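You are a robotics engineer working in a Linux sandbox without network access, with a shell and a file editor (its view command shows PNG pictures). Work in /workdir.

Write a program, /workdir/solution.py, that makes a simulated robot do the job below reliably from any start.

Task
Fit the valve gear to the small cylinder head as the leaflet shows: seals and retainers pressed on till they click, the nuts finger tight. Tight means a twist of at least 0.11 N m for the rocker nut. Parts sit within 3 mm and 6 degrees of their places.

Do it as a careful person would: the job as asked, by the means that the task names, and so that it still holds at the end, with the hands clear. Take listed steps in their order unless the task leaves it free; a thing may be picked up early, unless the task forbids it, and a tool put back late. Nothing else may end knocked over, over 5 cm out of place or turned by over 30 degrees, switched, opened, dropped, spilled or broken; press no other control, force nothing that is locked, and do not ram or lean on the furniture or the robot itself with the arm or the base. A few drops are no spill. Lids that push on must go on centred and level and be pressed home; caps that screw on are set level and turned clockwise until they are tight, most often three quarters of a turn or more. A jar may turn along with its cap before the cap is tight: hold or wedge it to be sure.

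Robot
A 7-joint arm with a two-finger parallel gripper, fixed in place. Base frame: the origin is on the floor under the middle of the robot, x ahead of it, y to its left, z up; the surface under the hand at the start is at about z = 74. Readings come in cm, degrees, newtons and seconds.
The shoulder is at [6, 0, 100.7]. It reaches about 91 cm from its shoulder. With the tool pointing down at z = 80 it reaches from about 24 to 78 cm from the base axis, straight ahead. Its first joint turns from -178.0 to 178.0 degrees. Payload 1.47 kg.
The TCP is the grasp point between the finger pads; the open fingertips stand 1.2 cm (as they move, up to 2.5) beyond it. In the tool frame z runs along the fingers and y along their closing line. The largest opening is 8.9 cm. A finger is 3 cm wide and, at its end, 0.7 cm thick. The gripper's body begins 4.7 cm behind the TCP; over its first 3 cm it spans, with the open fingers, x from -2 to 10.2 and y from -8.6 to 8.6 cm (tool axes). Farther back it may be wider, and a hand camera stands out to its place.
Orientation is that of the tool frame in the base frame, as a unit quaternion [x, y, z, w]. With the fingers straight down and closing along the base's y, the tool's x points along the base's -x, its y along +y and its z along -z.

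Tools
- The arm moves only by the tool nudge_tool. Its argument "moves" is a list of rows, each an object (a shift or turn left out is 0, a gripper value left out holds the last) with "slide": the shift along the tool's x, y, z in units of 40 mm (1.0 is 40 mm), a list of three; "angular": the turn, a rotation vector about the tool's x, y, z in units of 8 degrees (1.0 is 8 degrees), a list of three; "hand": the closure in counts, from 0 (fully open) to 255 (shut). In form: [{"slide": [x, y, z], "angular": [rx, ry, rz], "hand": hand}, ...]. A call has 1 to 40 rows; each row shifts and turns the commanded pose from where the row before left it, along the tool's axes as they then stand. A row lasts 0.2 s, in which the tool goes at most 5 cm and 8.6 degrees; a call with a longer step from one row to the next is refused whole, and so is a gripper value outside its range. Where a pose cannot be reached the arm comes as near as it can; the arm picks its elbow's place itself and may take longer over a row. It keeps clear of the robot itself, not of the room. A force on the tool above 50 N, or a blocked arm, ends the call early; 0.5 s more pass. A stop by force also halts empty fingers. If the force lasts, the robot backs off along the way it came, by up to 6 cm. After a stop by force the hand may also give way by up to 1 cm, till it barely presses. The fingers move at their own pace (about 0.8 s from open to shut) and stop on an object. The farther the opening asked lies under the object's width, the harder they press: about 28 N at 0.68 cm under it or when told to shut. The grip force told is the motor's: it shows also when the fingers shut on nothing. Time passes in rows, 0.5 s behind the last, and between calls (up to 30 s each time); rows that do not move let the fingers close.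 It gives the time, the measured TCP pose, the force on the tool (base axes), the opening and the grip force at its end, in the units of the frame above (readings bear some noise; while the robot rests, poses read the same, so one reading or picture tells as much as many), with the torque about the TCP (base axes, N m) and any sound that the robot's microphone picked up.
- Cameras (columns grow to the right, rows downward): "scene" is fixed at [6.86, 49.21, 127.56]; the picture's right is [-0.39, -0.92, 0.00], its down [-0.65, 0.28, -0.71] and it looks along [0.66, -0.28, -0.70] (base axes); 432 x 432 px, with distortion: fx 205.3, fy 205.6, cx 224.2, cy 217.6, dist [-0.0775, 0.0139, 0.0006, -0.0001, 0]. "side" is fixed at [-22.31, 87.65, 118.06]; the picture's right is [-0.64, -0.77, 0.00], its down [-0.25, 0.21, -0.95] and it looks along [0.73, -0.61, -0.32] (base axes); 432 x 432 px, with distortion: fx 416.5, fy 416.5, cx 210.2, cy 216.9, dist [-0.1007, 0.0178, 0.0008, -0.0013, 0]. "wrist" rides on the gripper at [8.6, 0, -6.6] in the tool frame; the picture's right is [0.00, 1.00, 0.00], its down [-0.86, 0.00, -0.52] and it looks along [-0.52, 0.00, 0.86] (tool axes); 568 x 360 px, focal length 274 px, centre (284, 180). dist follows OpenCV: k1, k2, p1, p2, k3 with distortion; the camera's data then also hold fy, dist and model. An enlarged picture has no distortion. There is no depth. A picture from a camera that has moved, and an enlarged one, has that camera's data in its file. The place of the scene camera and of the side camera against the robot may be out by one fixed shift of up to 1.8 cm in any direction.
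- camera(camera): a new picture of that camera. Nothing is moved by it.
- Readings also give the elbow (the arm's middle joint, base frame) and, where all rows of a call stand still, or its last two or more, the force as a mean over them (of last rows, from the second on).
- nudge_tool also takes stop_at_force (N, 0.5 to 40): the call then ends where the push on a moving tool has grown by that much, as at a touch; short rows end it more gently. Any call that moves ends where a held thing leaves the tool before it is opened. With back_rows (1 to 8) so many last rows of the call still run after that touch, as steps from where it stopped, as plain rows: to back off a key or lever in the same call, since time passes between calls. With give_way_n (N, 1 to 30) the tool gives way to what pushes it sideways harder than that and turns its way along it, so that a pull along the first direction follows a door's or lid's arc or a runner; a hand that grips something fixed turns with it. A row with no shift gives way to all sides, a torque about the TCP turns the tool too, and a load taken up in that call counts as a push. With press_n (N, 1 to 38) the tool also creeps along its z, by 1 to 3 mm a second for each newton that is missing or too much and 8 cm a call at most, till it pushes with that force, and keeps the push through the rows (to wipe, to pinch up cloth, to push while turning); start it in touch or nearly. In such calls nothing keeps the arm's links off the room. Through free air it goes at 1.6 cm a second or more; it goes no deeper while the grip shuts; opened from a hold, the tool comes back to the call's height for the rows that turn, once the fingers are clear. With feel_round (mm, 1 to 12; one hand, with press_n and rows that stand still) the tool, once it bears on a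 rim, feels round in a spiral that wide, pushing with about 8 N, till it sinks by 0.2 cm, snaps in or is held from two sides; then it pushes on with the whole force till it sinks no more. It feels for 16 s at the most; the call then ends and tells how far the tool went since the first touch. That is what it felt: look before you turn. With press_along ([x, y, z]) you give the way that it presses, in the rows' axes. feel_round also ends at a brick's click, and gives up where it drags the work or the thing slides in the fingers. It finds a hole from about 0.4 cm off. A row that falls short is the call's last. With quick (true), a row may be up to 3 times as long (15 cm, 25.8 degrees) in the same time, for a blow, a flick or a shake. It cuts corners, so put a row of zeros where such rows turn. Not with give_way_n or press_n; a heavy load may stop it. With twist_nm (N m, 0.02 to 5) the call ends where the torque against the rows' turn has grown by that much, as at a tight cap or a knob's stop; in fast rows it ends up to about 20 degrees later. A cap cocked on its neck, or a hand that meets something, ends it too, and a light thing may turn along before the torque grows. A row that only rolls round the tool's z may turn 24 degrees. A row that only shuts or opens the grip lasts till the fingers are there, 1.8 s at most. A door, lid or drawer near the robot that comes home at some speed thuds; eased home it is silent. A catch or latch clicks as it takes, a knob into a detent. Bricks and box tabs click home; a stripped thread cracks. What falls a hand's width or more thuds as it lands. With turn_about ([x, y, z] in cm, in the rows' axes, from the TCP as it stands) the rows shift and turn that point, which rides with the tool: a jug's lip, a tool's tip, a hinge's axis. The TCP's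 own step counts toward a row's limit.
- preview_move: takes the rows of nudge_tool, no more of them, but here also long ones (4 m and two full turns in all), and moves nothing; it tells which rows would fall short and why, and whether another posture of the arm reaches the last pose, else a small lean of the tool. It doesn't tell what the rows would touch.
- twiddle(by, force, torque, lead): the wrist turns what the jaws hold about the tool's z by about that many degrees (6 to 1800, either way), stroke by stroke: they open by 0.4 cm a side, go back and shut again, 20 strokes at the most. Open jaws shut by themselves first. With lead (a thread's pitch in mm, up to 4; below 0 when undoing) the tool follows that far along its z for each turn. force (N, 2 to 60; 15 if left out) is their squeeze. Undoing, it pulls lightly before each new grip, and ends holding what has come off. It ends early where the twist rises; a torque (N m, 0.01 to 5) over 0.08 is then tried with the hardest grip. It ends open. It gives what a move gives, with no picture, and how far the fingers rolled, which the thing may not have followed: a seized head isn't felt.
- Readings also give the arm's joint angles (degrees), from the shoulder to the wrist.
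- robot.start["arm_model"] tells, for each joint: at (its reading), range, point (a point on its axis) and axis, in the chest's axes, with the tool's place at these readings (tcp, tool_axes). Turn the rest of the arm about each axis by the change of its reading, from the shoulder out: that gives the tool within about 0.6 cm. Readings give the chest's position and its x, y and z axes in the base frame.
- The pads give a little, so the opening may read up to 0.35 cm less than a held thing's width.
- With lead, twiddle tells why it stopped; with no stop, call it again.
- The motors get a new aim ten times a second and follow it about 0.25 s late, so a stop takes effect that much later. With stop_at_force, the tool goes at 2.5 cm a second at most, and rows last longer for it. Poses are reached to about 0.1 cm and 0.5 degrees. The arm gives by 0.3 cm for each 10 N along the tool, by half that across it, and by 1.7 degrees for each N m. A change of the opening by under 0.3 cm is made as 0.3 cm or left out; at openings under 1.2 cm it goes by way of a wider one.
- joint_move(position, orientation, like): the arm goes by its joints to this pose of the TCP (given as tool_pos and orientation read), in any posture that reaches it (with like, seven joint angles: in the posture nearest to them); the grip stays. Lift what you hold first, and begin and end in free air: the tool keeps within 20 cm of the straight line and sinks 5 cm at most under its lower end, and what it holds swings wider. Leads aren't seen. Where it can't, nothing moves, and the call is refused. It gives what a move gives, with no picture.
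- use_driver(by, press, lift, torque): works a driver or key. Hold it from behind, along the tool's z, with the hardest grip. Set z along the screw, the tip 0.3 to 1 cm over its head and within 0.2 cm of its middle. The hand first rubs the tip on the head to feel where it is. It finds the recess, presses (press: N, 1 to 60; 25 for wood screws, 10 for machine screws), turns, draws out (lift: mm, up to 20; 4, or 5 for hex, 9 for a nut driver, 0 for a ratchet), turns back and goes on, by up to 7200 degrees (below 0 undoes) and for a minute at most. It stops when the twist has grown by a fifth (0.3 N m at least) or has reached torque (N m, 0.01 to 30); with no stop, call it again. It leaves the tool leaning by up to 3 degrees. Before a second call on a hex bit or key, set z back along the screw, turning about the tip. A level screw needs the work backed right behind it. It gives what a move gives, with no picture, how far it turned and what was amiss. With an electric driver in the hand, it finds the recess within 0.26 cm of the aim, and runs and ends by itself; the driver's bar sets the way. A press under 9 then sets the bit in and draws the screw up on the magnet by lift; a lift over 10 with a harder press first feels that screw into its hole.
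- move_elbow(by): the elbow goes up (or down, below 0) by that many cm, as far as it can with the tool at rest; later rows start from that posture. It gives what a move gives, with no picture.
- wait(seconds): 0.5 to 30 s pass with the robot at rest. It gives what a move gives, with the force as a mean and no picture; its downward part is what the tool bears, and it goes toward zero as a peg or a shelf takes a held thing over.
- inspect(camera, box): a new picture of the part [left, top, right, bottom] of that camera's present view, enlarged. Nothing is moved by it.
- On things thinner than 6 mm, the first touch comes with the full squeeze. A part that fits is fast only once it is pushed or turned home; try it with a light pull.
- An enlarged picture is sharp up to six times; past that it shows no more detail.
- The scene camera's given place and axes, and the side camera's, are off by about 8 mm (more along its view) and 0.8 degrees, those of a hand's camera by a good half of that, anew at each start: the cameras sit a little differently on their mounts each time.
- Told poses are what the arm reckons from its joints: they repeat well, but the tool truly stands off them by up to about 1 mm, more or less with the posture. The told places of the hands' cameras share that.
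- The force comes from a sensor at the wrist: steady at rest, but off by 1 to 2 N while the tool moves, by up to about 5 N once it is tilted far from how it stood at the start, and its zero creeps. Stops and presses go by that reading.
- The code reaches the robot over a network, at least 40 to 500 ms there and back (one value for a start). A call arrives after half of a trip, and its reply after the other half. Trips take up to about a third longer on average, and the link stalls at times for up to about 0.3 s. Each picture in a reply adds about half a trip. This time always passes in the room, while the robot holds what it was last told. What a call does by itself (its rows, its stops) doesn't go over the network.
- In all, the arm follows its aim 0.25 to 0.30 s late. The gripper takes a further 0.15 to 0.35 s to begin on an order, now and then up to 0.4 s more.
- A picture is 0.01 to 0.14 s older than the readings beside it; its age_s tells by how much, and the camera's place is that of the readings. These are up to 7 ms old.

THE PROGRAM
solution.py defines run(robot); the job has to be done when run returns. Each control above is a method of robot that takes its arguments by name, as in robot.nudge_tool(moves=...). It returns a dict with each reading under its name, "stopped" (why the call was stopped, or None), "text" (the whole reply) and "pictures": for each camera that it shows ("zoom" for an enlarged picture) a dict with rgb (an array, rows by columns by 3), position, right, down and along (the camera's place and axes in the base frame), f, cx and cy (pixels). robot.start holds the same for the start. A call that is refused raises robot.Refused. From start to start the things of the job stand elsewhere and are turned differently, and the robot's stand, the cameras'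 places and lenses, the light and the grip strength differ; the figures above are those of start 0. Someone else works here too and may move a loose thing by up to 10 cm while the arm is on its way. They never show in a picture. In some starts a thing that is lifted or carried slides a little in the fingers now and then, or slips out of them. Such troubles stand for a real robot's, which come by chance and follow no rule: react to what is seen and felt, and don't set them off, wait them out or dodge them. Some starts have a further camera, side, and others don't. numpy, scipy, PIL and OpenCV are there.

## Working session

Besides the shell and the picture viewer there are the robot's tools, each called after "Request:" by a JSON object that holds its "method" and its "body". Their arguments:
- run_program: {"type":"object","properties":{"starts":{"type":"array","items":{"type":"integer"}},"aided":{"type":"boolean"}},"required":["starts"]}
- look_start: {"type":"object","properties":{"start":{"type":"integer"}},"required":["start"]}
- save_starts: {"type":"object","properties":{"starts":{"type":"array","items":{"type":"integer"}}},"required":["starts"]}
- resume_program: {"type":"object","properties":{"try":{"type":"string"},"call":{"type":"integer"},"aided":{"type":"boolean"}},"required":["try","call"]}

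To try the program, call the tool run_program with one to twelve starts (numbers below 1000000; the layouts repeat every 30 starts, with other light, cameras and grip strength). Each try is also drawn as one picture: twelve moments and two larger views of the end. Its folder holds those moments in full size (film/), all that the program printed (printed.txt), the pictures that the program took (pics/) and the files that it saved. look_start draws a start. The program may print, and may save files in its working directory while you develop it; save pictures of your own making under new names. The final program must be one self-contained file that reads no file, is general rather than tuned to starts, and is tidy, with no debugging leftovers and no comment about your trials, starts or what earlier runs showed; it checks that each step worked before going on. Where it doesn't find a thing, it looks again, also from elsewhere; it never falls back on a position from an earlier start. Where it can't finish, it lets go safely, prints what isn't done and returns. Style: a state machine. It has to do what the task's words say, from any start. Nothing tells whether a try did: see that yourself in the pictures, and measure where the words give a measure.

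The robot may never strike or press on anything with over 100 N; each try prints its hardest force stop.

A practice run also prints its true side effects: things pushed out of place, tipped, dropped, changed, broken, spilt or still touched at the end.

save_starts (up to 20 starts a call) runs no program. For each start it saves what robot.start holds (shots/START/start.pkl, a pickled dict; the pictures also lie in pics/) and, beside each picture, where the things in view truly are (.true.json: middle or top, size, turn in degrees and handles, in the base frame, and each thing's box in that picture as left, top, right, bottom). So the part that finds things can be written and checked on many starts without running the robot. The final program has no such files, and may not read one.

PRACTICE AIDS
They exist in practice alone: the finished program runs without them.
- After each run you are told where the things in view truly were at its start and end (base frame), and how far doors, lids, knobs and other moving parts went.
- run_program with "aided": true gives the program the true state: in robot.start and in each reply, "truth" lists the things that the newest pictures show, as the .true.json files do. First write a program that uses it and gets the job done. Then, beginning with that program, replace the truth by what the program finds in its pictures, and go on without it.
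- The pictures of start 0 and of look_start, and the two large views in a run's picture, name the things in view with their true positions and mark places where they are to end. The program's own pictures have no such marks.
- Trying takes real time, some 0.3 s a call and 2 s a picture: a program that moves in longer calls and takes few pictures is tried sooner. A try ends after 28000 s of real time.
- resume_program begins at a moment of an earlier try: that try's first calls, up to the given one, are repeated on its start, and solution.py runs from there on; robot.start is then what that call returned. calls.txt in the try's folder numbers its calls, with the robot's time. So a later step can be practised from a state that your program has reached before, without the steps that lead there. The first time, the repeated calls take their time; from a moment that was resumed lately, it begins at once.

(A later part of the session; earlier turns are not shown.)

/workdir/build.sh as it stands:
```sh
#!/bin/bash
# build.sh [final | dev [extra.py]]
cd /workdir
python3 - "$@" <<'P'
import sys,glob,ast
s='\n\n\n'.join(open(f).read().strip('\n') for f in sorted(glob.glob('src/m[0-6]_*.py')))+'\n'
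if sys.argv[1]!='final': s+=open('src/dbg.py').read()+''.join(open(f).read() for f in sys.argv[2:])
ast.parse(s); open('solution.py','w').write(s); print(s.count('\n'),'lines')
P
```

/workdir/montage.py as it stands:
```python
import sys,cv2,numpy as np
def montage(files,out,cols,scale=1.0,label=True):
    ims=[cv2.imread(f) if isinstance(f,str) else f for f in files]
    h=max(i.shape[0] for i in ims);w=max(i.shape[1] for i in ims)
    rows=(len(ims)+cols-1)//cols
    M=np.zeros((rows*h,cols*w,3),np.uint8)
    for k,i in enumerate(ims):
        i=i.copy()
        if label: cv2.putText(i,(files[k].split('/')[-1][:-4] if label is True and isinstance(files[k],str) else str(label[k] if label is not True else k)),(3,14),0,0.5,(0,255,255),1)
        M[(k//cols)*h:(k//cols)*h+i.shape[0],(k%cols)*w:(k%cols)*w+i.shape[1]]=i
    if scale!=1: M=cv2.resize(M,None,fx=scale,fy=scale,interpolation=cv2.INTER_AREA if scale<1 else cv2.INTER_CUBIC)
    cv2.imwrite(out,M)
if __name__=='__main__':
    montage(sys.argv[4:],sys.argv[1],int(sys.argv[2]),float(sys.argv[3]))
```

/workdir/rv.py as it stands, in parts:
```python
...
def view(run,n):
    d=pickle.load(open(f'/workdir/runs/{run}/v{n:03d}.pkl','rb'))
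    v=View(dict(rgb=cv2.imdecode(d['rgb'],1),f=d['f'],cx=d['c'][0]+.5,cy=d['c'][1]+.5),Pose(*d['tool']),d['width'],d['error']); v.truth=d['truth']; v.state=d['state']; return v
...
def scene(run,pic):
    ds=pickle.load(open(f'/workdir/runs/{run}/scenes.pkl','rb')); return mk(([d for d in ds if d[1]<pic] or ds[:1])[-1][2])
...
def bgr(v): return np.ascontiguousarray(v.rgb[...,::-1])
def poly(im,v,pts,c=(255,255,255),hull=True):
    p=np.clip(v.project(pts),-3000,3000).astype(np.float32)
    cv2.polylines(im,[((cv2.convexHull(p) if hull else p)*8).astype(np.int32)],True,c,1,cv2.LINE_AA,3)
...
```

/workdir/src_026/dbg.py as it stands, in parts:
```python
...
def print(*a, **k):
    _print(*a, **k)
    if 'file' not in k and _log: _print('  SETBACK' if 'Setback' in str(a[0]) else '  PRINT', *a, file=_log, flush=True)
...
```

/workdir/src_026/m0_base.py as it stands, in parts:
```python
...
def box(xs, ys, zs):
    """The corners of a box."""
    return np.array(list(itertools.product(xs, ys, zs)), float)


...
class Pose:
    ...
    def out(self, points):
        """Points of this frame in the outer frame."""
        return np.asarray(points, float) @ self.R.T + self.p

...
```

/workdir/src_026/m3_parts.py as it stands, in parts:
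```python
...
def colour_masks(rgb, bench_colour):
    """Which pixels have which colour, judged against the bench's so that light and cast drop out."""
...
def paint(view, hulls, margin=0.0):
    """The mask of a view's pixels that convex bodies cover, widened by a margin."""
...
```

```bash
cd /workdir; cat src/m5_plan.py
```

```text
# ---------------------------------------------------------------------------------------------
# Planning grasps and ways that keep clear of everything
# ---------------------------------------------------------------------------------------------

HOVER = 9.0
SPARE_OPENING, LEAST_SPARE = 1.3, 0.7
PAD_CLEARANCE = 0.13
LEAST_TILT, MOST_TILT = -35, 55
EASY_MARGIN, LEAST_MARGIN = 16.0, 4.0
MOST_SPIN = 155.0
CELL, CELLS = 0.2, 600
BALL = np.r_[ring(1.0, 0, 8), ring(0.7, -0.7, 8), [-UP]]


def lattice(xs, ys, zs, step):
    """Points that fill a box."""
    return box(*(np.linspace(a, b, int(abs(b - a) / step) + 2) for a, b in (xs, ys, zs)))


@functools.cache
def finger_points(width):
    return np.concatenate([lattice(*ranges, 0.45) for ranges in finger_boxes(width)])


@functools.cache
def body_points(width):
    """The fingers' links, the gripper's body, its camera and the wrist in the tool frame."""
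    knuckle = (width / 2 + 1.6, tip_reach(width) - 4.6)
    elbow = np.interp(width, (2.2, OPEN), (6.1, 8.6)), np.interp(width, (2.2, OPEN), (-4.5, -6.9))
    links = [box((-1.3, 1.3), (-y, y), [z]) for y, z in np.linspace(knuckle, elbow, 5)]
    bodies = (((-2.2, 2.2), (-5.1, 5.1), (-8.0, -4.7)), ((-5.3, 3.6), (-5.1, 5.1), (-15.5, -8.0)),
              ((8.0, 10.4), (-1.2, 1.2), (-9.4, -7.0)), ((3.0, 9.0), (-1.2, 1.2), (-12.5, -9.4)))
    return np.concatenate(links + [lattice(*ranges, 2.0) for ranges in bodies] + [ring(5.5, (-16, -20, -24), 16)])


def hand_points(width):
    return np.r_[finger_points(round(width, 1))[::5], body_points(round(width, 1))]


def looking(point, distance, yaw, tilt):
    """The tool's pose from which the hand camera sees a point well above the fingers."""
    axes = hand_axes(yaw, tilt)
    sight = axes @ CAMERA_MOUNT.R @ turn([12, 0, 0])[:, 2]
    return Pose(point - distance * sight - axes @ CAMERA_MOUNT.p, axes)


@dataclass
class Grasp:
    """The tool's pose round a part; `held` is the part's pose in the tool frame."""
    part: Part
    width: float
    opening: float
    yaw: float
    tilt: float
    pose: Pose
    held: Pose

    @property
    def load(self):
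        return self.held.out(self.part.kind.hull)

    def raise_by(self, height):
        self.pose = self.pose.shifted(height * UP)
        self.held = self.held.shifted(-height * self.pose.R[2])

    def landing(self, pose):
        """The part as it should come to rest on the bench when it is let go at a pose of the tool."""
        kind, placed = self.part.kind, pose @ self.held
        stance = kind.nearest_stance(placed.R)
        frame = Pose.level(*placed.out(UP * kind.height / 2)[:2], BENCH_Z, bearing(placed.R @ stance.axes[0]))
        return Part(kind, stance, frame, misfit=np.inf)


@dataclass(frozen=True)
class Style:
    """How a grasp may depart from the proper one. A `loose` one, which only moves a part, may be higher up.

    It may also be `aside` of the part's middle, or `skew`, so that the part turns into line as the jaws shut.
    """
    loose: bool = False
    aside: float = 0.0
    skew: float = 0.0
    spare: float = SPARE_OPENING

    def suits(self, part, grip):
        if grip.width > 3:
            return self.loose and not self.skew and abs(self.aside) < 1
        return abs(self.aside) < 1 or part.kind is ROCKER


LOOSE_STYLES = sorted((Style(True, side * aside, way * skew, spare) for aside in (0, 0.9, 2.2) for skew in (0, 20, 40)
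                       for side in (1, -1)[:1 + bool(aside)] for way in (1, -1)[:1 + bool(skew)]
                       for spare in (SPARE_OPENING, LEAST_SPARE)),
                      key=lambda style: style.aside ** 2 + abs(style.skew) / 20 - 4 * style.spare)


def grasp_of(part, grip, yaw, tilt, style):
    """A grasp, and by how much it could be raised and still hold.

    The part's middle lies just within the pads, whose lowest corner stays above its support.
    """
    height = part.middle[2] - part.frame.p[2] - (part.kind.seat.lift if part.stance.name == "up" else PAD_CLEARANCE)
    sine, cosine = abs(np.sin(np.radians(tilt))), np.cos(np.radians(tilt))
    depth = max(0.15, (height - 1.55 * sine) / cosine)
    across = -np.sign(tilt) * (1.55 - (height - depth * cosine) / sine) if tilt else 0.0
    axes = hand_axes(yaw, tilt)
    middle = part.middle + grip.offset * heading(part.frame.yaw + grip.angle) + style.aside * heading(yaw)
    pose = Pose(middle - axes @ [across, 0, tip_reach(grip.width) - depth], axes)
    skew = np.radians(abs(style.skew))
    span = min(grip.width / np.cos(skew) + (3.1 + 2 * abs(style.aside)) * np.tan(skew), np.ptp(part.hull @ axes[:, 1]))
    aligned = part.at(part.frame @ Pose.level(0, 0, 0, style.skew))
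    grasp = Grasp(part, grip.width, min(max(span, grip.width) + style.spare, OPEN), yaw, tilt, pose,
                  pose.inverse() @ aligned.pose)
    return grasp, max(0.0, depth - 0.25 if grip.curved else depth + np.ptp(part.hull[:, 2]) / 2 - 0.45)


@dataclass
class Plan:
    """A grasp and, unless the part goes onto the head, the pose and the tilt in which to let go of it."""
    grasp: Grasp
    release: Pose = None
    tilt: float = 0.0


def seated(grasp, head, station):
    """The tool's pose in which the grasped part sits in its place."""
    part = grasp.part
    axes = hand_axes(head.yaw + (grasp.yaw - part.frame.yaw if part.kind is ROCKER else 0.0))
    return Pose(head.out([part.kind.seat.x, STATIONS[station], part.kind.seat.z]) - axes @ grasp.held.p, axes)


def obstacles(scene, moving):
    """Bodies that stand for everything but the part `moving`; each counts as a column up to its top."""
    hulls = scene.head_hulls() + [scene.bench.out(box((scene.front + 59, 90), (-90, 90), [70]))]
    for colour, tray in scene.trays.items():
        x, y = TRAY.hull[-1, :2]
        rims = [((-x, x), (s * y, s * (y - 0.4))) for s in (1, -1)] + [((s * x, s * (x - 0.4)), (-y, y)) for s in (1, -1)]
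        level = Pose.level(*tray.frame.p[:2], 0.0, tray.frame.yaw)
        hulls += [level.out(box((-x, x), (-y, y), [TRAY_FLOOR]))] + [level.out(box(*r, [TRAY_RIM])) for r in rims]
        hulls += [ring(PEG_RADII[colour], PEG_TOP, 12, centre=peg[:2]) for peg in scene.pegs(colour)
                  if not (moving and flat(peg - moving.frame.p) < 0.7)]
    if scene.leaflet:
        depth, half, (lean, _, height) = LEAFLET.hull[:, 0].max(), LEAFLET.hull[:, 1].max(), LEAFLET.hull[-1]
        hulls += [scene.leaflet.frame.out(box((lean * share - 0.3, depth), (-half, half), [height * (share + 0.05)]))
                  for share in np.arange(0, 1, 0.05)]
    for part in scene.parts:
        if part is not moving:
            hulls.append(part.hull + UP * (part.kind is not RETAINER and scene.on_rim(part)))
            if part.kind.colour == "dark" and not part.sure:
                hulls.append(part.frame.out(SPRING.hull))
    return hulls


class Planner:
    """Plans on a relief of the bench; while that is unknown, all of it counts as high as the leaflet."""

    def __init__(self, model, scene=None, moving=None):
        self.model, self.scene = model, scene
        relief = np.full((2 * CELLS + 1,) * 2, BENCH_Z if scene else LEAFLET.height + BENCH_Z, np.float32)
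        hulls = [ring(9.0, 108, centre=model.shoulder[:2])] + (obstacles(scene, moving) if scene else [])
        for hull in sorted(hulls, key=lambda hull: hull[:, 2].max()):
            corners = cv2.convexHull(np.rint(hull[:, :2] / CELL + CELLS).astype(np.int32))
            cv2.fillConvexPoly(relief, corners, float(hull[:, 2].max()))
        self.fine, self.wide = cv2.dilate(relief, disc(3)), cv2.dilate(relief, disc(13))

    @staticmethod
    def lookup(grid, points):
        cells = np.clip(np.rint(points[:, :2] / CELL).astype(int) + CELLS, 0, 2 * CELLS)
        return grid[cells[:, 1], cells[:, 0]]

    def headroom(self, points, relief):
        return float((points[:, 2] - self.lookup(relief, points)).min())

    def arm_headroom(self, joints, points=np.zeros((0, 3))):
        """How far the forearm, and these points of the tool frame, stay above everything."""
        pose, links, _ = self.model.forward(joints)
        balls = [links[5] + (links[3] - links[5]) * share + 7 * BALL for share in (0.0, 0.25, 0.5)]
        return self.headroom(np.concatenate(balls + [pose.out(points)]), self.wide)

    def reaches(self, pose, margin=EASY_MARGIN, hover=HOVER):
        """Whether the arm can come down to a pose from above with its joints `margin` within their ranges."""
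        if abs(wrap(pose.yaw - bearing(pose.p - self.model.shoulder))) > MOST_SPIN - margin:
            return False
        above = self.model.solve(pose.shifted(hover * UP), margin=margin)
        joints = None if above is None else self.model.solve(pose, above, margin)
        return joints is not None and self.arm_headroom(joints) > 0.5

    def fits(self, pose, width, opening, relief):
        """By how much the hand has to be raised so that it can open and shut at a pose."""
        widths = np.linspace(width, opening, int((opening - width) / 1.5) + 2).round(1)
        fingers = pose.out(np.concatenate([finger_points(width) for width in widths]))
        body = pose.out(np.r_[body_points(widths[0]), body_points(widths[-1])])
        return max(0.0, 0.05 - self.headroom(fingers, relief), 0.5 - self.headroom(body, self.wide))

    def raised(self, joints, height):
        """The nearest posture with the tool at least at a height, drawn in if it can't be reached otherwise."""
        pose = self.model.forward(joints)[0]
        inward = -heading(bearing(pose.p - self.model.shoulder))
        for way in (0, 6, 12) if pose.p[2] < height else ():
            higher = self.model.solve(pose.shifted((height - pose.p[2]) * UP + way * inward), joints)
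            if higher is not None:
                return higher
        return joints

    def short_cut(self, start, end, inward):
        """Postures between two that keep the tool nearer to the robot than a plain swing, but over the bench."""
        for joints in np.linspace(start, end, 4)[1:3] if inward and self.scene else ():
            pose = self.model.forward(joints)[0]
            pose = pose.shifted(-inward * heading(bearing(pose.p - self.model.shoulder)))
            joints = self.model.solve(pose, joints)
            if joints is not None and self.scene.bench.within(pose.p)[0] > self.scene.front + 8:
                yield joints

    def stops(self, start, end, sag):
        """Postures on the way between two; from one to the next the tool sinks by `sag` at most and turns little."""
        places = np.array([self.model.forward(joints)[0].p for joints in np.linspace(start, end, 5)])
        bulge = np.linalg.norm(places - np.linspace(places[0], places[-1], 5), axis=1).max()
        dip = places[[0, -1], 2].min() - places[:, 2].min()
        if max(dip, bulge / 4, np.abs(end - start).max() / 100) < sag:
            return [end]
        return self.stops(start, (start + end) / 2, sag) + self.stops((start + end) / 2, end, sag)

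    def route(self, start, end, points, sag):
        """Postures by way of which the arm takes these points of the tool from one posture to another, or None."""
        margin = min(2.5, self.arm_headroom(start, points) - 0.4, self.arm_headroom(end, points) - 0.4)
        for height, inward in itertools.product((0, 95, 100, 107, 114, 121), (0, 8, 16)):
            first, last = self.raised(start, height), self.raised(end, height)
            chain = (start, first, *self.short_cut(first, last, inward), last, end)
            legs = [(a, b) for a, b in zip(chain, chain[1:]) if a is not b]
            if all(self.arm_headroom(joints, points) > margin
                   for a, b in legs for joints in np.linspace(a, b, int(np.abs(b - a).max() / 2.5) + 2)):
                return [stop for a, b in legs for stop in self.stops(a, b, sag)]
        return None

    def grasps(self, part, tilts, styles=(Style(),), turning=False):
        """Possible grasps that haven't failed yet, the best first."""
        facing = bearing(part.frame.p - self.model.shoulder) + 70 * part.tries
        for style, margin, tilt, relief in itertools.product(styles, (EASY_MARGIN, LEAST_MARGIN), tilts,
                                                             (self.wide, self.fine)):
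            ways = [(grip, part.frame.yaw + grip.angle + side + style.skew) for grip in part.stance.grips
                    for side in (90, -90) if (grip.turns if turning else style.suits(part, grip))]
            for grip, yaw in sorted(ways, key=lambda way: abs(wrap(way[1] - facing)) + 40 * way[0].width):
                grasp, slack = grasp_of(part, grip, yaw, tilt, style)
                higher = self.fits(grasp.pose, grasp.width, grasp.opening, relief)
                if higher <= slack * (style.loose and relief is self.fine):
                    grasp.raise_by(higher)
                    if not self.failed(grasp.pose) and self.reaches(grasp.pose, margin):
                        yield grasp

    def failed(self, pose):
        return any(norm(pose.p - miss.p) < 0.6 and norm(turn_between(pose.R, miss.R)) < 10 for miss in self.scene.misses)

    def fitting(self, part, station):
        """Grasps with which a part can go straight to a station."""
        for grasp in self.grasps(part, (0,)) if part.stance.name == "up" else ():
            if self.reaches(seated(grasp, self.scene.head, station), LEAST_MARGIN, part.kind.seat.hover):
                yield grasp

    def turning(self, part):
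        """Grasps with which a part can be turned towards upright, each with the tilt to end in."""
        ends = {tilt: tilt - np.sign(tilt) * part.stance.swing for tilt in (45, 50, 40, 55, -25, -20, -30, -35)}
        tilts = [tilt for tilt, end in ends.items() if end != tilt and LEAST_TILT <= end <= MOST_TILT]
        for grasp in self.grasps(part, tilts, turning=True):
            if part.kind.reversible or (hand_axes(0, ends[grasp.tilt]) @ grasp.held.R)[2, 2] > part.pose.R[2, 2] + 0.7:
                yield grasp, ends[grasp.tilt]

    def leads_on(self, part, station):
        """Whether a part that comes to rest about like this can be taken a step further."""
        variants = [part.at(part.frame @ Pose.level(*shift, spin)) for shift, spin in zip(ring(0.8, 0, 4), (-15, -5, 15, 5))]
        return all(any(self.fitting(variant, station)) or any(self.turning(variant)) for variant in variants)

    def free_spots(self, near):
        """Places on the bench with room all round; those that are near, easy to reach and far from the edges first."""
        room = cv2.distanceTransform((self.fine < BENCH_Z + 0.1).astype(np.uint8), cv2.DIST_L2, 3) * CELL
        scene = self.scene
        spots = level_grid(scene.bench, (scene.front, 19), scene.sides, 1.5).reshape(-1, 3)
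        x, y, _ = scene.bench.within(spots).T
        inland = np.min([x - scene.front, y - scene.sides[0], scene.sides[1] - y], axis=0)
        space = np.minimum(self.lookup(room, spots), inland - 2)
        reach = np.linalg.norm((spots - self.model.shoulder)[:, :2], axis=1)
        cost = (np.linalg.norm(spots - near, axis=1) / 5 + 3 * np.maximum(abs(reach - 52) - 11, 0)
                - 2 * np.minimum(space, 9) - 0.6 * np.minimum(inland, 22))
        chosen = []
        for index in np.argsort(cost):
            if space[index] > 4.0 and len(chosen) < 10 and all(flat(spots[index] - spot) > 6 for spot in chosen):
                chosen.append(spots[index])
        return chosen

    def has_room(self, grasp, pose):
        """Whether the hand can set its load on the bare bench at a pose, and open there."""
        return (self.lookup(self.wide, pose.out(grasp.load)).max() < BENCH_Z + 0.1
                and self.fits(pose, grasp.width, grasp.opening, self.wide) == 0)

    def release(self, grasp, tilt, spots, station):
        """A pose with this tilt in which to let go on a free spot, if possible so as to get on to a station; or None."""
        makeshift = None
        for spot, spin in itertools.product(spots, (0, 45, -45, 90, -90, 130, -130)):
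            axes = hand_axes(bearing(spot - self.model.shoulder) + spin, tilt)
            lowest = min((grasp.load @ axes[2]).min(), (finger_points(round(grasp.width, 1)) @ axes[2]).min() - PAD_CLEARANCE)
            middle = axes @ grasp.load.mean(axis=0)
            pose = Pose(spot - [middle[0], middle[1], lowest], axes)
            if self.has_room(grasp, pose) and self.reaches(pose):
                if station is None or self.leads_on(grasp.landing(pose), station):
                    return pose
                makeshift = pose
        return makeshift

    def plan(self, part, station):
        """How to fit a part at a station, else how to turn it upright, else how to move it into the open."""
        settled = station is not None and (part.kind is RETAINER or not self.scene.on_rim(part))
        for grasp in self.fitting(part, station) if settled else ():
            return Plan(grasp)
        spots = self.free_spots(part.frame.p)
        moves = ((grasp, grasp.tilt) for grasp in self.grasps(part, (0, 20, 35, -20, 10, 50), LOOSE_STYLES))
        for grasp, tilt in itertools.chain(self.turning(part) if settled else (), moves):
            release = self.release(grasp, tilt, spots, station)
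            if release:
                return Plan(grasp, release, tilt)
        return None
```

```bash
cd /workdir; cat src/m6_job.py
```

```text
# ---------------------------------------------------------------------------------------------
# The job
# ---------------------------------------------------------------------------------------------

STEPS = ([(GREEN_SEAL if port == "EX" else YELLOW_SEAL, station) for station, port in enumerate(PORTS)]
         + list(itertools.product((SPRING, RETAINER, ROCKER, NUT), range(len(STATIONS)))))
SURVEYS = ((-30, 0, 30), (-45, -15, 0, 15, 45))
CLEAR_Z = DECK_Z + STUD_TIP + 7.0
TOUCH_FORCE = 6.0
CLICK_FORCES = (28, 35, 40)
NUT_TORQUE, NUT_LEAD = 0.2, 1.25
SEAT_TOLERANCE = 0.25
CLEAR_RIM = 1.8
MOST_STATES, MOST_SURVEYS = 80, 6


class Setback(Exception):
    """A step did not work out, but the job can go on."""


class Job:
    """A state machine: each state is a method that does one thing and returns the next state."""

    def __init__(self, robot):
        self.robot = robot
        self.arm = Arm(robot)
        self.camera = Camera(robot, self.arm)
        self.shoulder = self.arm.model.shoulder
        self.head = self.scene = None
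        self.steps = list(STEPS)
        self.part = self.plan = self.grasp = None
        self.in_the_way = self.tight = self.stale = False
        self.excess = 0.0
        self.visits = Counter()

    def run(self):
        state = self.find_head
        while state:
            state = self.advance(state)

    def advance(self, state):
        """Runs one state. Each part has only so many of them, so the job always comes to an end."""
        self.visits[state] += 1
        if self.visits.total() > MOST_STATES or self.visits[self.survey] + self.visits[self.find_head] > MOST_SURVEYS:
            return self.give_up("it got no further after many attempts")
        try:
            return state()
        except (Setback, self.robot.Refused) as setback:
            print(f"Setback: {setback}.")
            return self.recover

    # ----- moving and looking

    @property
    def kind(self):
        return self.steps[0][0]

    @property
    def station(self):
        return self.steps[0][1]

    @property
    def goal(self):
        """The station to which the chosen part is to go, or None if it only has to make way."""
        return None if self.in_the_way else self.station

    def planner(self, moving=None):
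        return Planner(self.arm.model, self.scene, moving)

    def slipped(self):
        return self.grasp and abs(self.arm.width - self.grasp.width) > 0.3

    def check_hold(self):
        if self.slipped():
            raise Setback(f"the {self.grasp.part.kind.name} has slipped")

    def travel(self, pose, planner):
        """Goes to a pose through free air; False if there is no way to it."""
        arm = self.arm
        joints = arm.model.solve(pose, margin=EASY_MARGIN)
        joints = arm.model.solve(pose) if joints is None else joints
        points = np.r_[hand_points(arm.width), self.grasp.load if self.grasp else np.zeros((0, 3))]
        for sag in (2.5, 0.6) if joints is not None else ():
            for stop in planner.route(arm.joints, joints, points, sag) or ():
                if not arm.swing(pose if stop is joints else arm.model.forward(stop)[0], stop):
                    break
                self.check_hold()
                if arm.stopped:
                    raise Setback("the arm was stopped on its way")
                if stop is joints:
                    return True
        return False

    def go_above(self, pose, height):
        if not self.travel(pose.shifted(height * UP), self.planner()):
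            raise Setback("there is no way to the next place")

    def look_from(self, poses):
        """Goes to the first of these poses that is in free air and within reach."""
        planner = self.planner()
        for pose in poses:
            joints = self.arm.model.solve(pose, margin=10.0)
            if joints is not None and planner.arm_headroom(joints, hand_points(self.arm.width)) > 2.0:
                if self.travel(pose, planner):
                    return True
        return False

    def look_at(self, point, distance, yaw=None, tilts=(19, 30, 8, 41, 0, 52)):
        outward = bearing(point - self.shoulder)
        yaws = [outward + spin for spin in (0, 50, -50, 100, -100)]
        return self.look_from(looking(point, distance + more, side, tilt) for tilt in tilts for more in (0, 8)
                              for side in ([] if yaw is None else [yaw]) + yaws)

    # ----- states: finding things

    def find_head(self):
        self.arm.rise(max(0.0, 112 - self.arm.pose.p[2]))
        first = bearing(self.arm.pose.p - self.shoulder)
        for side in first + np.array([0, 45, -45, 90, -90]):
            point = np.r_[(self.shoulder + 52 * heading(side))[:2], DECK_Z]
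            for _ in range(3):
                if not self.look_at(point, 52, tilts=(27, 35, 43)):
                    break
                view = self.camera.view()
                head = guess_head(view, Pose.level(*point, bearing(point - self.shoulder)), 45, 90)
                if head is None:
                    break
                point, close = head.p, self.camera.view(head.p, 14)
                head = fit_head([close], head)
                if head is not None and len(find_holes(close, head)[0]) >= 8:
                    self.head = head
                    return self.survey
        return self.give_up("the cylinder head was not found")

    def survey(self):
        """Looks over the whole bench; the first time, it also measures how the camera is mounted."""
        camera, head = self.camera, self.head
        whole, tiles, rolls = [], [], []
        for y in SURVEYS[self.visits[self.survey] % 2 == 0]:
            if self.look_at(head.out([0, y, BENCH_Z - DECK_Z]), 56, head.yaw, (25, 32, 39, 46)):
                whole.append(camera.view())
                tiles += [camera.view(head.out([x, y, BENCH_Z - DECK_Z]), 15) for x in (-12, 12)]
        if self.look_at(head.out([18, 0, BENCH_Z - DECK_Z]), 62, head.yaw, (44, 52, 36)):
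            whole.append(camera.view())
        for point in head.out(box([9], (-8, 8), [BENCH_Z - DECK_Z])) if self.visits[self.survey] > 1 else ():
            if self.look_at(point, 36, head.yaw):
                tiles.append(camera.view(point, 11))
        for yaw in head.yaw + np.array([-120, 0, 120]) if self.scene is None else ():
            above = np.r_[head.p[:2], 105.0]
            if self.look_from(Pose(above + out * heading(yaw), hand_axes(yaw, tilt))
                              for out, tilt in ((3, 0), (0, 10), (-3, 20))):
                rolls.append(camera.view())
        of_head = whole + rolls + [view for view in tiles if view.shows(head.out(HOLES)).all()]
        head = fit_head(of_head, head, calibrate=bool(rolls)) if whole else None
        if head is None:
            return self.find_head
        scene = Scene(head, whole[len(whole) // 2 - 1])
        scene.find_furniture(whole)
        if self.scene:
            scene.stacks, scene.parts = self.scene.stacks, self.scene.parts
        self.head, self.scene, self.stale = head, scene, False
        for view in tiles:
            scene.update(view)
        return self.choose

    def choose(self):
        """Chooses the nearest part that is, or on a closer look may be, of the kind that is due."""
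        if not self.steps:
            return self.check_rockers
        parts = [part for part in self.scene.parts
                 if part.kind is self.kind or part.kind.colour == self.kind.colour and not part.sure]
        if not parts:
            return self.survey if self.visits[self.survey] < 4 else self.give_up(f"no {self.kind.name} was found")
        self.part, self.in_the_way = min(parts, key=lambda part: (
            part.tries + 3 * (part.kind is not self.kind), flat(part.frame.p - self.arm.pose.p))), False
        return self.examine

    def examine(self):
        """Looks closely at the chosen part and plans what to do with it."""
        scene, part = self.scene, self.part
        if self.stale:
            return self.survey
        if not self.look_at(part.middle, 30, bearing(part.middle - self.shoulder) + wrap(50 * part.tries, 150)):
            part.tries += 1
            return self.choose
        view = self.camera.view(part.middle, 7)
        if self.visits[self.survey] < 2 and scene.trays_moved(view):
            return self.survey
        near = [seen for seen, _ in scene.update(view) if seen.distance(part) < 2.0]
        if not near:
            scene.parts = [other for other in scene.parts if other is not part]
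            return self.look_round
        part = self.part = min(near, key=part.distance)
        part.sure = True
        if part.kind is not self.kind and not self.in_the_way:
            return self.choose
        self.plan = self.planner(part).plan(part, self.goal)
        if self.plan:
            return self.pick
        part.tries += 1
        scene.misses.clear()
        others = [other for other in scene.parts if other is not part and flat(other.frame.p - part.frame.p) < 9]
        if self.in_the_way or not others:
            return self.choose
        self.part = min(others, key=lambda other: flat(other.frame.p - part.frame.p) + 3 * other.tries)
        self.in_the_way = True
        return self.examine

    def look_round(self):
        """Takes in the surroundings of a part that was not as expected."""
        if self.look_at(self.part.middle, 42):
            self.scene.update(self.camera.view(self.part.middle, 14))
        return self.choose

    # ----- states: picking up and setting down

    def pick(self):
        arm, part, grasp = self.arm, self.part, self.plan.grasp
        part.tries += 1
        arm.grip(grasp.opening)
        self.go_above(grasp.pose, HOVER)
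        if grasp.tilt == 0 and not self.centre_on(grasp):
            return self.look_round
        arm.slide(grasp.pose.shifted(HOVER * UP))
        self.scene.misses.append(grasp.pose)
        if not arm.slide(grasp.pose, 0.5, stop_at_force=TOUCH_FORCE):
            if arm.pose.p[2] > grasp.pose.p[2] + 0.25:
                arm.slide(grasp.pose.shifted(HOVER * UP))
                return self.look_round
            arm.rise(0.15)
        arm.grip(0)
        if not (1.0 < arm.width < grasp.opening - 0.4 if self.plan.release else abs(arm.width - grasp.width) < 0.3):
            arm.grip(grasp.opening)
            arm.rise(HOVER)
            return self.look_round
        grasp.width = arm.width
        self.take(grasp)
        self.scene.parts.remove(part)
        arm.rise(HOVER)
        self.check_hold()
        self.scene.misses.pop()
        return self.set_down if self.plan.release else self.bring

    def centre_on(self, grasp):
        """Corrects a grasp by a picture from just above it; False if the part isn't as expected."""
        part = grasp.part
        view = self.camera.view(part.middle, 2 + np.ptp(part.kind.hull, axis=0).max() / 2)
        for seen, outline in self.scene.detect(view):
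            if seen.distance(part) < 0.7:
                if self.plan.release:
                    return True
                if seen.kind is not part.kind or seen.stance is not part.stance:
                    return False
                pose = fit_part(part, [outline]).pose
                if part.kind.rims:
                    top, strength = find_top(view, pose, part.kind, 0.6)
                    pose = top if strength > CLEAR_RIM else pose
                grasp.pose = grasp.pose.shifted((pose.p - part.pose.p) * [1, 1, 0])
                return True
        return False

    def set_down(self):
        """Puts the held part on a spot of the bench that is seen to be free, turned as planned."""
        arm, grasp, pose = self.arm, self.grasp, self.plan.release
        for _ in range(3):
            self.go_above(pose, HOVER)
            spot = grasp.landing(pose).frame.p
            self.scene.update(self.camera.view(spot, 6))
            planner = self.planner()
            if planner.has_room(grasp, pose):
                break
            pose = planner.release(grasp, self.plan.tilt, planner.free_spots(spot), self.goal) or pose
        else:
            raise Setback("there is no room to set the part down")
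        self.check_hold()
        arm.slide(pose, 0.5, stop_at_force=TOUCH_FORCE)
        self.let_go()
        arm.rise(HOVER)
        self.part, self.in_the_way = grasp.landing(pose), False
        self.scene.parts.append(self.part)
        return self.examine

    def put_back(self):
        """Plans to set the held part down as it is, so that it can be taken afresh."""
        planner, grasp = self.planner(), self.grasp
        spots = planner.free_spots(self.arm.pose.p)
        first = (self.visits[self.put_back] - 1) % max(len(spots), 1)
        self.plan = Plan(grasp, planner.release(grasp, grasp.tilt, spots[first:] + spots[:first], self.goal), grasp.tilt)
        return self.set_down if self.plan.release else self.give_up("there is no room to set a part down")

    def take(self, grasp):
        self.grasp, self.scene.load = grasp, grasp.load

    def let_go(self):
        self.arm.grip(self.grasp.opening)
        self.grasp = self.scene.load = None

    # ----- states: fitting

    def seated(self, above=0.0):
        return seated(self.plan.grasp, self.head, self.station).shifted(above * UP)

    def bring(self):
        """Carries the part to its post and measures both the head and the part in the fingers."""
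        kind, seat, grasp = self.kind, self.kind.seat, self.grasp
        self.go_above(self.seated(), seat.hover)
        if not self.arm.slide(self.seated(seat.tip + 1.0 - seat.z), 0.5, stop_at_force=TOUCH_FORCE):
            raise Setback("something is in the way above the post")
        view = self.camera.view()
        self.check_hold()
        head = fit_head([view], self.head)
        if head is None:
            self.stale = True
            raise Setback("the head is not where it was")
        self.head = head
        if kind.rims:
            expected = view.tool @ grasp.held
            pose, strength = find_top(self.camera.view(expected.out(UP * kind.height), 2.0), expected, kind, 0.5)
            if strength > CLEAR_RIM and norm(pose.p - expected.p) < 0.2:
                grasp.held = view.tool.inverse() @ pose
            elif self.visits[self.put_back] < 2:
                self.arm.rise(4.0)
                return self.put_back
        return self.thread

    def thread(self):
        """Lowers the part over its post, feeling round where it catches."""
        arm, seat = self.arm, self.kind.seat
        above, end = self.seated(seat.tip + 0.6 - seat.z), self.seated(seat.waits)
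        arm.heard = ""
        arm.slide(above)
        for attempt in range(4):
            if attempt:
                arm.feel_round(1 + attempt)
                arm.rise(0.4)
                arm.settle()
            arm.rise(end.p[2] - 0.15 - arm.aim.p[2], step=0.3, stop_at_force=TOUCH_FORCE)
            short = arm.pose.p[2] - end.p[2]
            if self.kind is NUT and short < 0.13 and not self.slipped():
                return self.tighten
            if self.kind is not NUT and short < (0.6 if attempt else 0.13) or self.slipped():
                self.let_go()
                return self.feel_seat
        arm.rise(above.p[2] + 4.0 - arm.aim.p[2])
        self.check_hold()
        return self.put_back

    def tighten(self):
        """Runs the nut down until the wrist feels the full twist."""
        self.grasp = self.scene.load = None
        for _ in range(6):
            self.arm.twiddle(by=720, force=15, torque=NUT_TORQUE, lead=NUT_LEAD)
            self.tight = "torque asked" in self.arm.stopped
            if self.tight:
                break
        return self.feel_seat

    def feel_seat(self):
        """Sets the fingertips on the part to feel how high it sits, and presses it home if it is to click."""
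        arm, kind, seat = self.arm, self.kind, self.kind.seat
        top = self.head.out([seat.x, STATIONS[self.station], seat.z + kind.height + tip_reach(seat.gap)])
        above = Pose(top + (seat.waits + 0.8) * UP, self.seated().R)
        arm.rise(above.p[2] - arm.aim.p[2])
        arm.settle(tolerance=0.0)
        arm.slide(above)
        arm.grip(seat.gap)
        arm.rise(top[2] - 0.5 - arm.aim.p[2], step=0.15, stop_at_force=TOUCH_FORCE)
        self.excess = arm.pose.p[2] - top[2]
        for force in CLICK_FORCES if seat.clicks and -SEAT_TOLERANCE < self.excess < 0.7 else ():
            if "snap" not in arm.heard:
                arm.rise(-2.8, step=0.08, stop_at_force=force)
        arm.rise(2.5)
        arm.grip(self.plan.grasp.opening)
        arm.rise(CLEAR_Z - arm.aim.p[2])
        arm.settle()
        if self.excess <= -SEAT_TOLERANCE:
            raise Setback(f"the {kind.name} is not on its post")
        if "snap" in arm.heard if seat.clicks else self.excess < SEAT_TOLERANCE and (self.tight or kind is not NUT):
            return self.tick_off
        return self.take_off

    def take_off(self):
        """Tries a part that doesn't seem home with a light pull; if it comes, it goes back to the bench."""
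        arm, kind, grasp = self.arm, self.kind, self.plan.grasp
        arm.slide(self.seated(max(self.excess, 0.0)), 0.5, stop_at_force=TOUCH_FORCE)
        for _ in range(3 if kind is NUT else 0):
            if arm.pose.p[2] < self.seated(kind.seat.waits + 0.15).p[2]:
                arm.twiddle(by=-1080, force=15, lead=-NUT_LEAD)
        arm.grip(0)
        self.take(grasp)
        self.check_hold()
        fast = not arm.rise(1.0, step=0.1, stop_at_force=7)
        if fast:
            self.let_go()
        arm.rise(CLEAR_Z - arm.aim.p[2])
        self.check_hold()
        if not fast:
            return self.put_back
        if kind.seat.clicks and self.excess < SEAT_TOLERANCE:
            return self.tick_off
        return self.give_up(f"a {kind.name} is stuck on its post")

    def tick_off(self):
        kind, station = self.steps.pop(0)
        self.scene.stacks[station].append(kind)
        self.scene.misses.clear()
        self.visits.clear()
        if kind is ROCKER and not self.straighten(station, 3.0):
            return self.give_up("a rocker arm does not point at its valve")
        return self.choose

    def straighten(self, station, tolerance):
        """Turns a rocker arm on its stud until it points at the valve; False if it doesn't."""
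        arm, seat = self.arm, ROCKER.seat
        width = ROCKER.stances[0].grips[0].width
        place = Pose.level(*self.head.out([seat.x, STATIONS[station], seat.z]), self.head.yaw)
        for side in (0, 0, 50, -50, 0):
            rocker = Part(ROCKER, ROCKER.stances[0], place)
            if not self.look_at(rocker.middle, 24, self.head.yaw + side):
                continue
            rocker = self.scene.measure(self.camera.view(rocker.middle, 6), rocker)
            if rocker is None:
                continue
            if abs(wrap(rocker.frame.yaw - self.head.yaw)) < tolerance:
                return True
            pose = Pose(place.p + (seat.lift + tip_reach(width)) * UP, hand_axes(rocker.frame.yaw))
            arm.grip(width + SPARE_OPENING)
            self.go_above(pose, seat.hover)
            if arm.slide(pose, 0.5, stop_at_force=TOUCH_FORCE):
                arm.grip(0)
                arm.slide(Pose(pose.p, hand_axes(self.head.yaw)), twist_nm=0.3)
                arm.grip(width + SPARE_OPENING)
            arm.rise(seat.hover)
        return False

    # ----- states: ending

    def check_rockers(self):
        if not all([self.straighten(station, 4.5) for station in range(len(STATIONS))]):
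            return self.give_up("a rocker arm does not point at its valve")
        print("The valve gear is fitted.")
        return None

    def recover(self):
        """Gets the hand clear; then sets down what it still holds, or else looks at everything again."""
        arm = self.arm
        arm.note(self.robot.wait(seconds=1.0))
        if self.grasp and arm.width < 0.5:
            self.let_go()
        elif self.grasp:
            self.grasp.width = arm.width
        arm.aim = arm.pose
        arm.rise(np.clip(CLEAR_Z + 1.0 - arm.pose.p[2], 1.0, 12.0), step=0.5, stop_at_force=15)
        arm.settle()
        return self.put_back if self.grasp else self.survey if self.head else self.find_head

    def give_up(self, reason):
        """Sets down what is held and tells what isn't done."""
        if self.grasp:
            self.arm.rise(BENCH_Z - self.arm.aim.p[2], step=0.8, stop_at_force=TOUCH_FORCE)
            self.let_go()
            self.arm.rise(HOVER)
        left = ", ".join(f"{kind.name} {station + 1}" for kind, station in self.steps)
        print(f"Stopped, as {reason}." + (f" Not done: {left}." if left else ""))
        return None


def run(robot):
    Job(robot).run()
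```

```bash
cd /workdir; ./build.sh final; cat rv.py; cat t_deck.py; ls runs | tail -12; ls runs/028_start95 | tail -12
```

```text
1723 lines
# rebuild views / scenes from a run
import sys,glob,pickle,time,re
import numpy as np,cv2
from montage import montage
np.set_printoptions(suppress=True,linewidth=200,precision=2)
exec('\n\n'.join(open(f).read() for f in sorted(glob.glob('/workdir/src/m[0-6]_*.py'))))
def view(run,n):
    d=pickle.load(open(f'/workdir/runs/{run}/v{n:03d}.pkl','rb'))
    v=View(dict(rgb=cv2.imdecode(d['rgb'],1),f=d['f'],cx=d['c'][0]+.5,cy=d['c'][1]+.5),Pose(*d['tool']),d['width'],d['error']); v.truth=d['truth']; v.state=d['state']; return v
ALL={k.name:k for k in KINDS+(TRAY,LEAFLET)}
def part(t): k=ALL[t[0]]; return Part(k,k.stances[t[1]],Pose.level(*t[2],t[3]),t[4],t[5]>=18,t[6])
def mk(d):
    S=Scene.__new__(Scene); S.head=Pose.level(*d['head'][0],d['head'][1]); S.bench=Pose.level(*S.head.p[:2],BENCH_Z,S.head.yaw)
    S.bench_colour=d['colour']; S.front=d['front']; S.sides=d['sides']; S.trays={k:part(t) for k,t in d['trays'].items()}; S.leaflet=d['leaflet'] and part(d['leaflet'])
    S.load=None; S.misses=[]; S.parts=[part(t) for t in d['parts']]; S.stacks=[[ALL[n] for n in st] for st in d['stacks']]; return S
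def scene(run,pic):
    ds=pickle.load(open(f'/workdir/runs/{run}/scenes.pkl','rb')); return mk(([d for d in ds if d[1]<pic] or ds[:1])[-1][2])
def pics(run,state):
    out=[];st=None
    for l in open(f'/workdir/runs/{run}/log.txt'):
        if m:=re.match(r'== (\w+) c\d+ step(\d+)',l): st,step=m[1],int(m[2])
        elif (m:=re.match(r'\s+pic(\d+) half(\S+)',l)) and st==state: out.append((int(m[1]),step,float(m[2])))
    return out
def bgr(v): return np.ascontiguousarray(v.rgb[...,::-1])
def poly(im,v,pts,c=(255,255,255),hull=True):
    p=np.clip(v.project(pts),-3000,3000).astype(np.float32)
    cv2.polylines(im,[((cv2.convexHull(p) if hull else p)*8).astype(np.int32)],True,c,1,cv2.LINE_AA,3)
def kin(run): return Kinematics(pickle.load(open(f'/workdir/shots/{int(run.split("start")[1])%30}/start.pkl','rb')))
from rv import *
LAY=pickle.load(open('layouts.pkl','rb')); rng=np.random.default_rng(int(sys.argv[1]))
order=[GREEN_SEAL,SPRING,RETAINER,ROCKER,NUT]
for ki,kind in enumerate(order):
    res=[]
    while len(res)<14:
        lay=int(rng.integers(30)); S=mk(LAY[lay]); K=Kinematics(pickle.load(open(f'shots/{lay}/start.pkl','rb')))
        S.parts=[p for p in S.parts if p.kind in order[ki+1:]]
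        n=rng.integers(4); S.stacks=[order[:ki+(i<n)] for i in range(4)]
        st=kind.stances[1] if kind is SPRING else kind.stances[rng.integers(len(kind.stances))]
        P=Planner(K,S); 
        for _ in range(200):
            q=Part(kind,st,Pose.level(*S.head.out([rng.uniform(-5.3,5.3),rng.uniform(-12,12),0]),rng.uniform(-180,180)),.03,True)
            pts=np.concatenate([q.hull+(q.middle-q.hull)*f for f in (.15,.4,.7,1)])
            if P.lookup(P.fine,pts).max()<DECK_Z+.3: break
        else: continue
        S.parts.append(q); t=time.time(); pl=Planner(K,S,q).plan(q,int(n))
        res.append(pl is not None); print(kind.name[:6],st.name,S.head.within(q.frame.p)[:2].round(0),pl and pl.grasp.tilt,end=' | ')
    print('\n==',kind.name,np.mean(res),flush=True)
026_start85
026_start87
026_start88
027_start64
028_start101
028_start102
028_start104
028_start107
028_start109
028_start111
028_start95
028_start96
v018.pkl
v019.pkl
v020.pkl
v021.pkl
v022.pkl
v023.pkl
v024.pkl
v025.pkl
v026.pkl
v027.pkl
v028.pkl
v029.pkl
```

```bash
cd /workdir; export OMP_NUM_THREADS=1 OPENBLAS_NUM_THREADS=1; cat montage.py; cat > t_dk0.py <<'E'
from rv import *
ims=[]
for s in (95,96,101,102,104,107,109,111):
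    run=f'028_start{s}'; ns=sorted(int(f[-7:-4]) for f in glob.glob(f'runs/{run}/v*.pkl'))[-5:]
    for n in (ns[0],ns[1],ns[4]):
        ims.append(bgr(view(run,n)))
rows=[np.hstack([cv2.resize(i,(568,360)) for i in ims[k:k+3]]) for k in range(0,24,3)]
cv2.imwrite('v/dk0.png',np.vstack(rows[:4])); cv2.imwrite('v/dk1.png',np.vstack(rows[4:]))
E
python3 t_dk0.py
```

```text
import sys,cv2,numpy as np
def montage(files,out,cols,scale=1.0,label=True):
    ims=[cv2.imread(f) if isinstance(f,str) else f for f in files]
    h=max(i.shape[0] for i in ims);w=max(i.shape[1] for i in ims)
    rows=(len(ims)+cols-1)//cols
    M=np.zeros((rows*h,cols*w,3),np.uint8)
    for k,i in enumerate(ims):
        i=i.copy()
        if label: cv2.putText(i,(files[k].split('/')[-1][:-4] if label is True and isinstance(files[k],str) else str(label[k] if label is not True else k)),(3,14),0,0.5,(0,255,255),1)
        M[(k//cols)*h:(k//cols)*h+i.shape[0],(k%cols)*w:(k%cols)*w+i.shape[1]]=i
    if scale!=1: M=cv2.resize(M,None,fx=scale,fy=scale,interpolation=cv2.INTER_AREA if scale<1 else cv2.INTER_CUBIC)
    cv2.imwrite(out,M)
if __name__=='__main__':
    montage(sys.argv[4:],sys.argv[1],int(sys.argv[2]),float(sys.argv[3]))
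```

View /workdir/v/dk0.png

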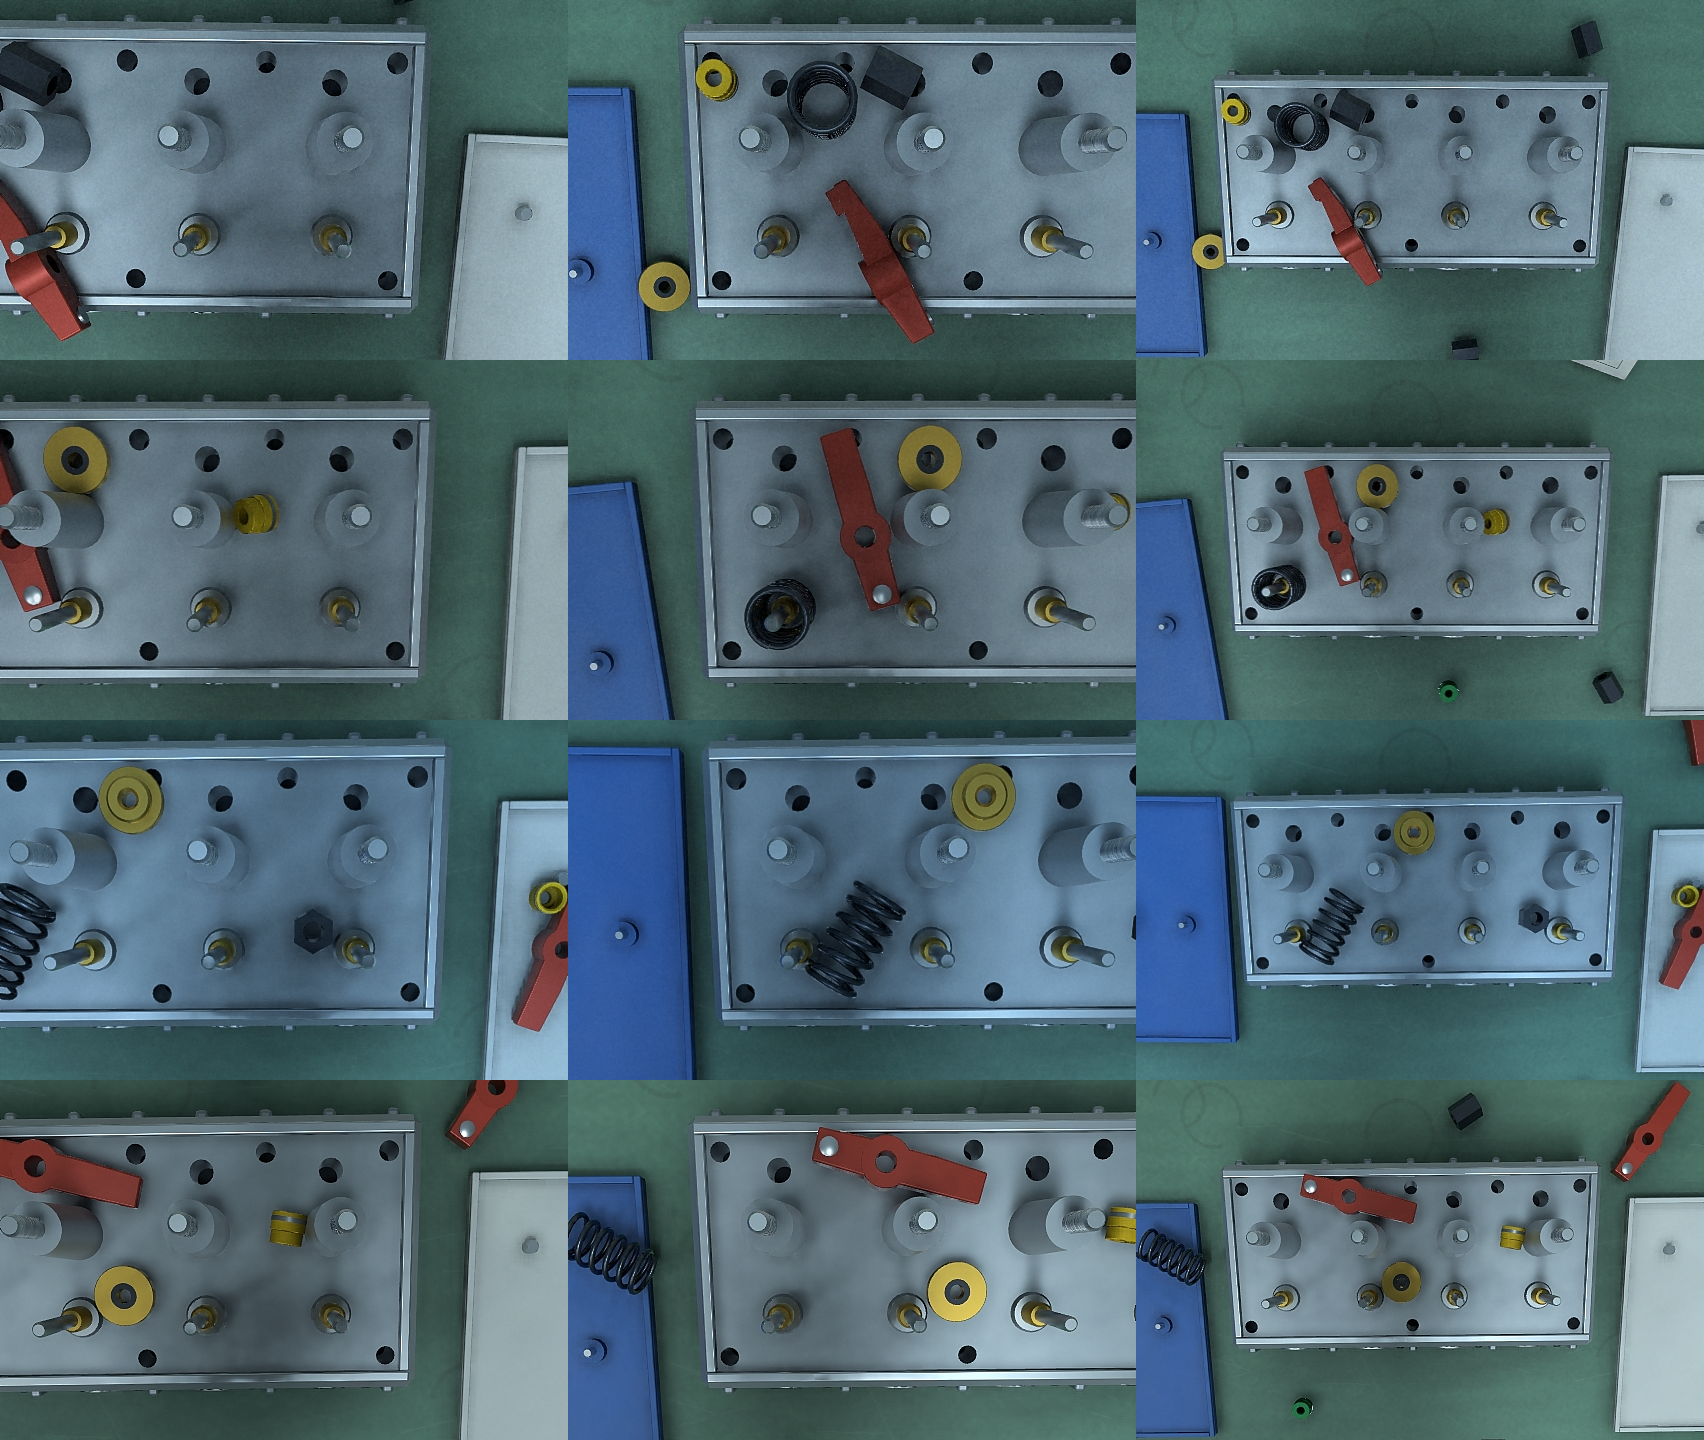

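```bash
cd /workdir; export OMP_NUM_THREADS=1 OPENBLAS_NUM_THREADS=1; cat > t_dk1.py <<'E'
from rv import *
ims=[]
for s in (95,96,101,102,104,107,109,111):
    run=f'028_start{s}'; ns=sorted(int(f[-7:-4]) for f in glob.glob(f'runs/{run}/v*.pkl'))[-5:]
    S=scene(run,999); v=view(run,ns[1]); m=colour_masks(v.rgb,S.bench_colour)
    logs=np.log(cv2.GaussianBlur(v.rgb.astype(np.float32),(0,0),.9)+6)-np.log(S.bench_colour+6); light=logs.mean(2)
    deck=paint(v,[S.head.out(box((-5,5),(-12,12),[0]))])
    print(s,np.percentile(light[deck],[2,5,10,25,50,75]).round(2))
    im=bgr(v); o=im.copy()//2
    o[m['dark']]=(255,0,255); o[light<-0.45]=(0,255,255)
    poly(im,v,S.head.out(box((-5.9,5.9),(-12.7,12.7),[0])),(0,0,255)); poly(im,v,S.head.out(box((-5.3,5.3),(-12.1,12.1),[0.6])),(0,255,0))
    ims+=[im,o]
rows=[np.hstack([cv2.resize(i,(500,317)) for i in ims[k:k+4]]) for k in range(0,16,4)]
cv2.imwrite('v/dk0.png',np.vstack(rows))
E
python3 t_dk1.py
```

```text
95 [-1.29 -0.95 -0.75 -0.18  0.1   0.22]
96 [-1.37 -0.87 -0.62 -0.21  0.04  0.22]
101 [-1.31 -1.   -0.51 -0.1   0.08  0.27]
102 [-0.67 -0.37 -0.28  0.09  0.25  0.46]
104 [-0.81 -0.43 -0.19  0.02  0.18  0.33]
107 [-1.11 -0.85 -0.57 -0.03  0.26  0.34]
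109 [-1.19 -0.84 -0.62 -0.08  0.2   0.35]
111 [-0.96 -0.53 -0.14  0.18  0.32  0.47]
```

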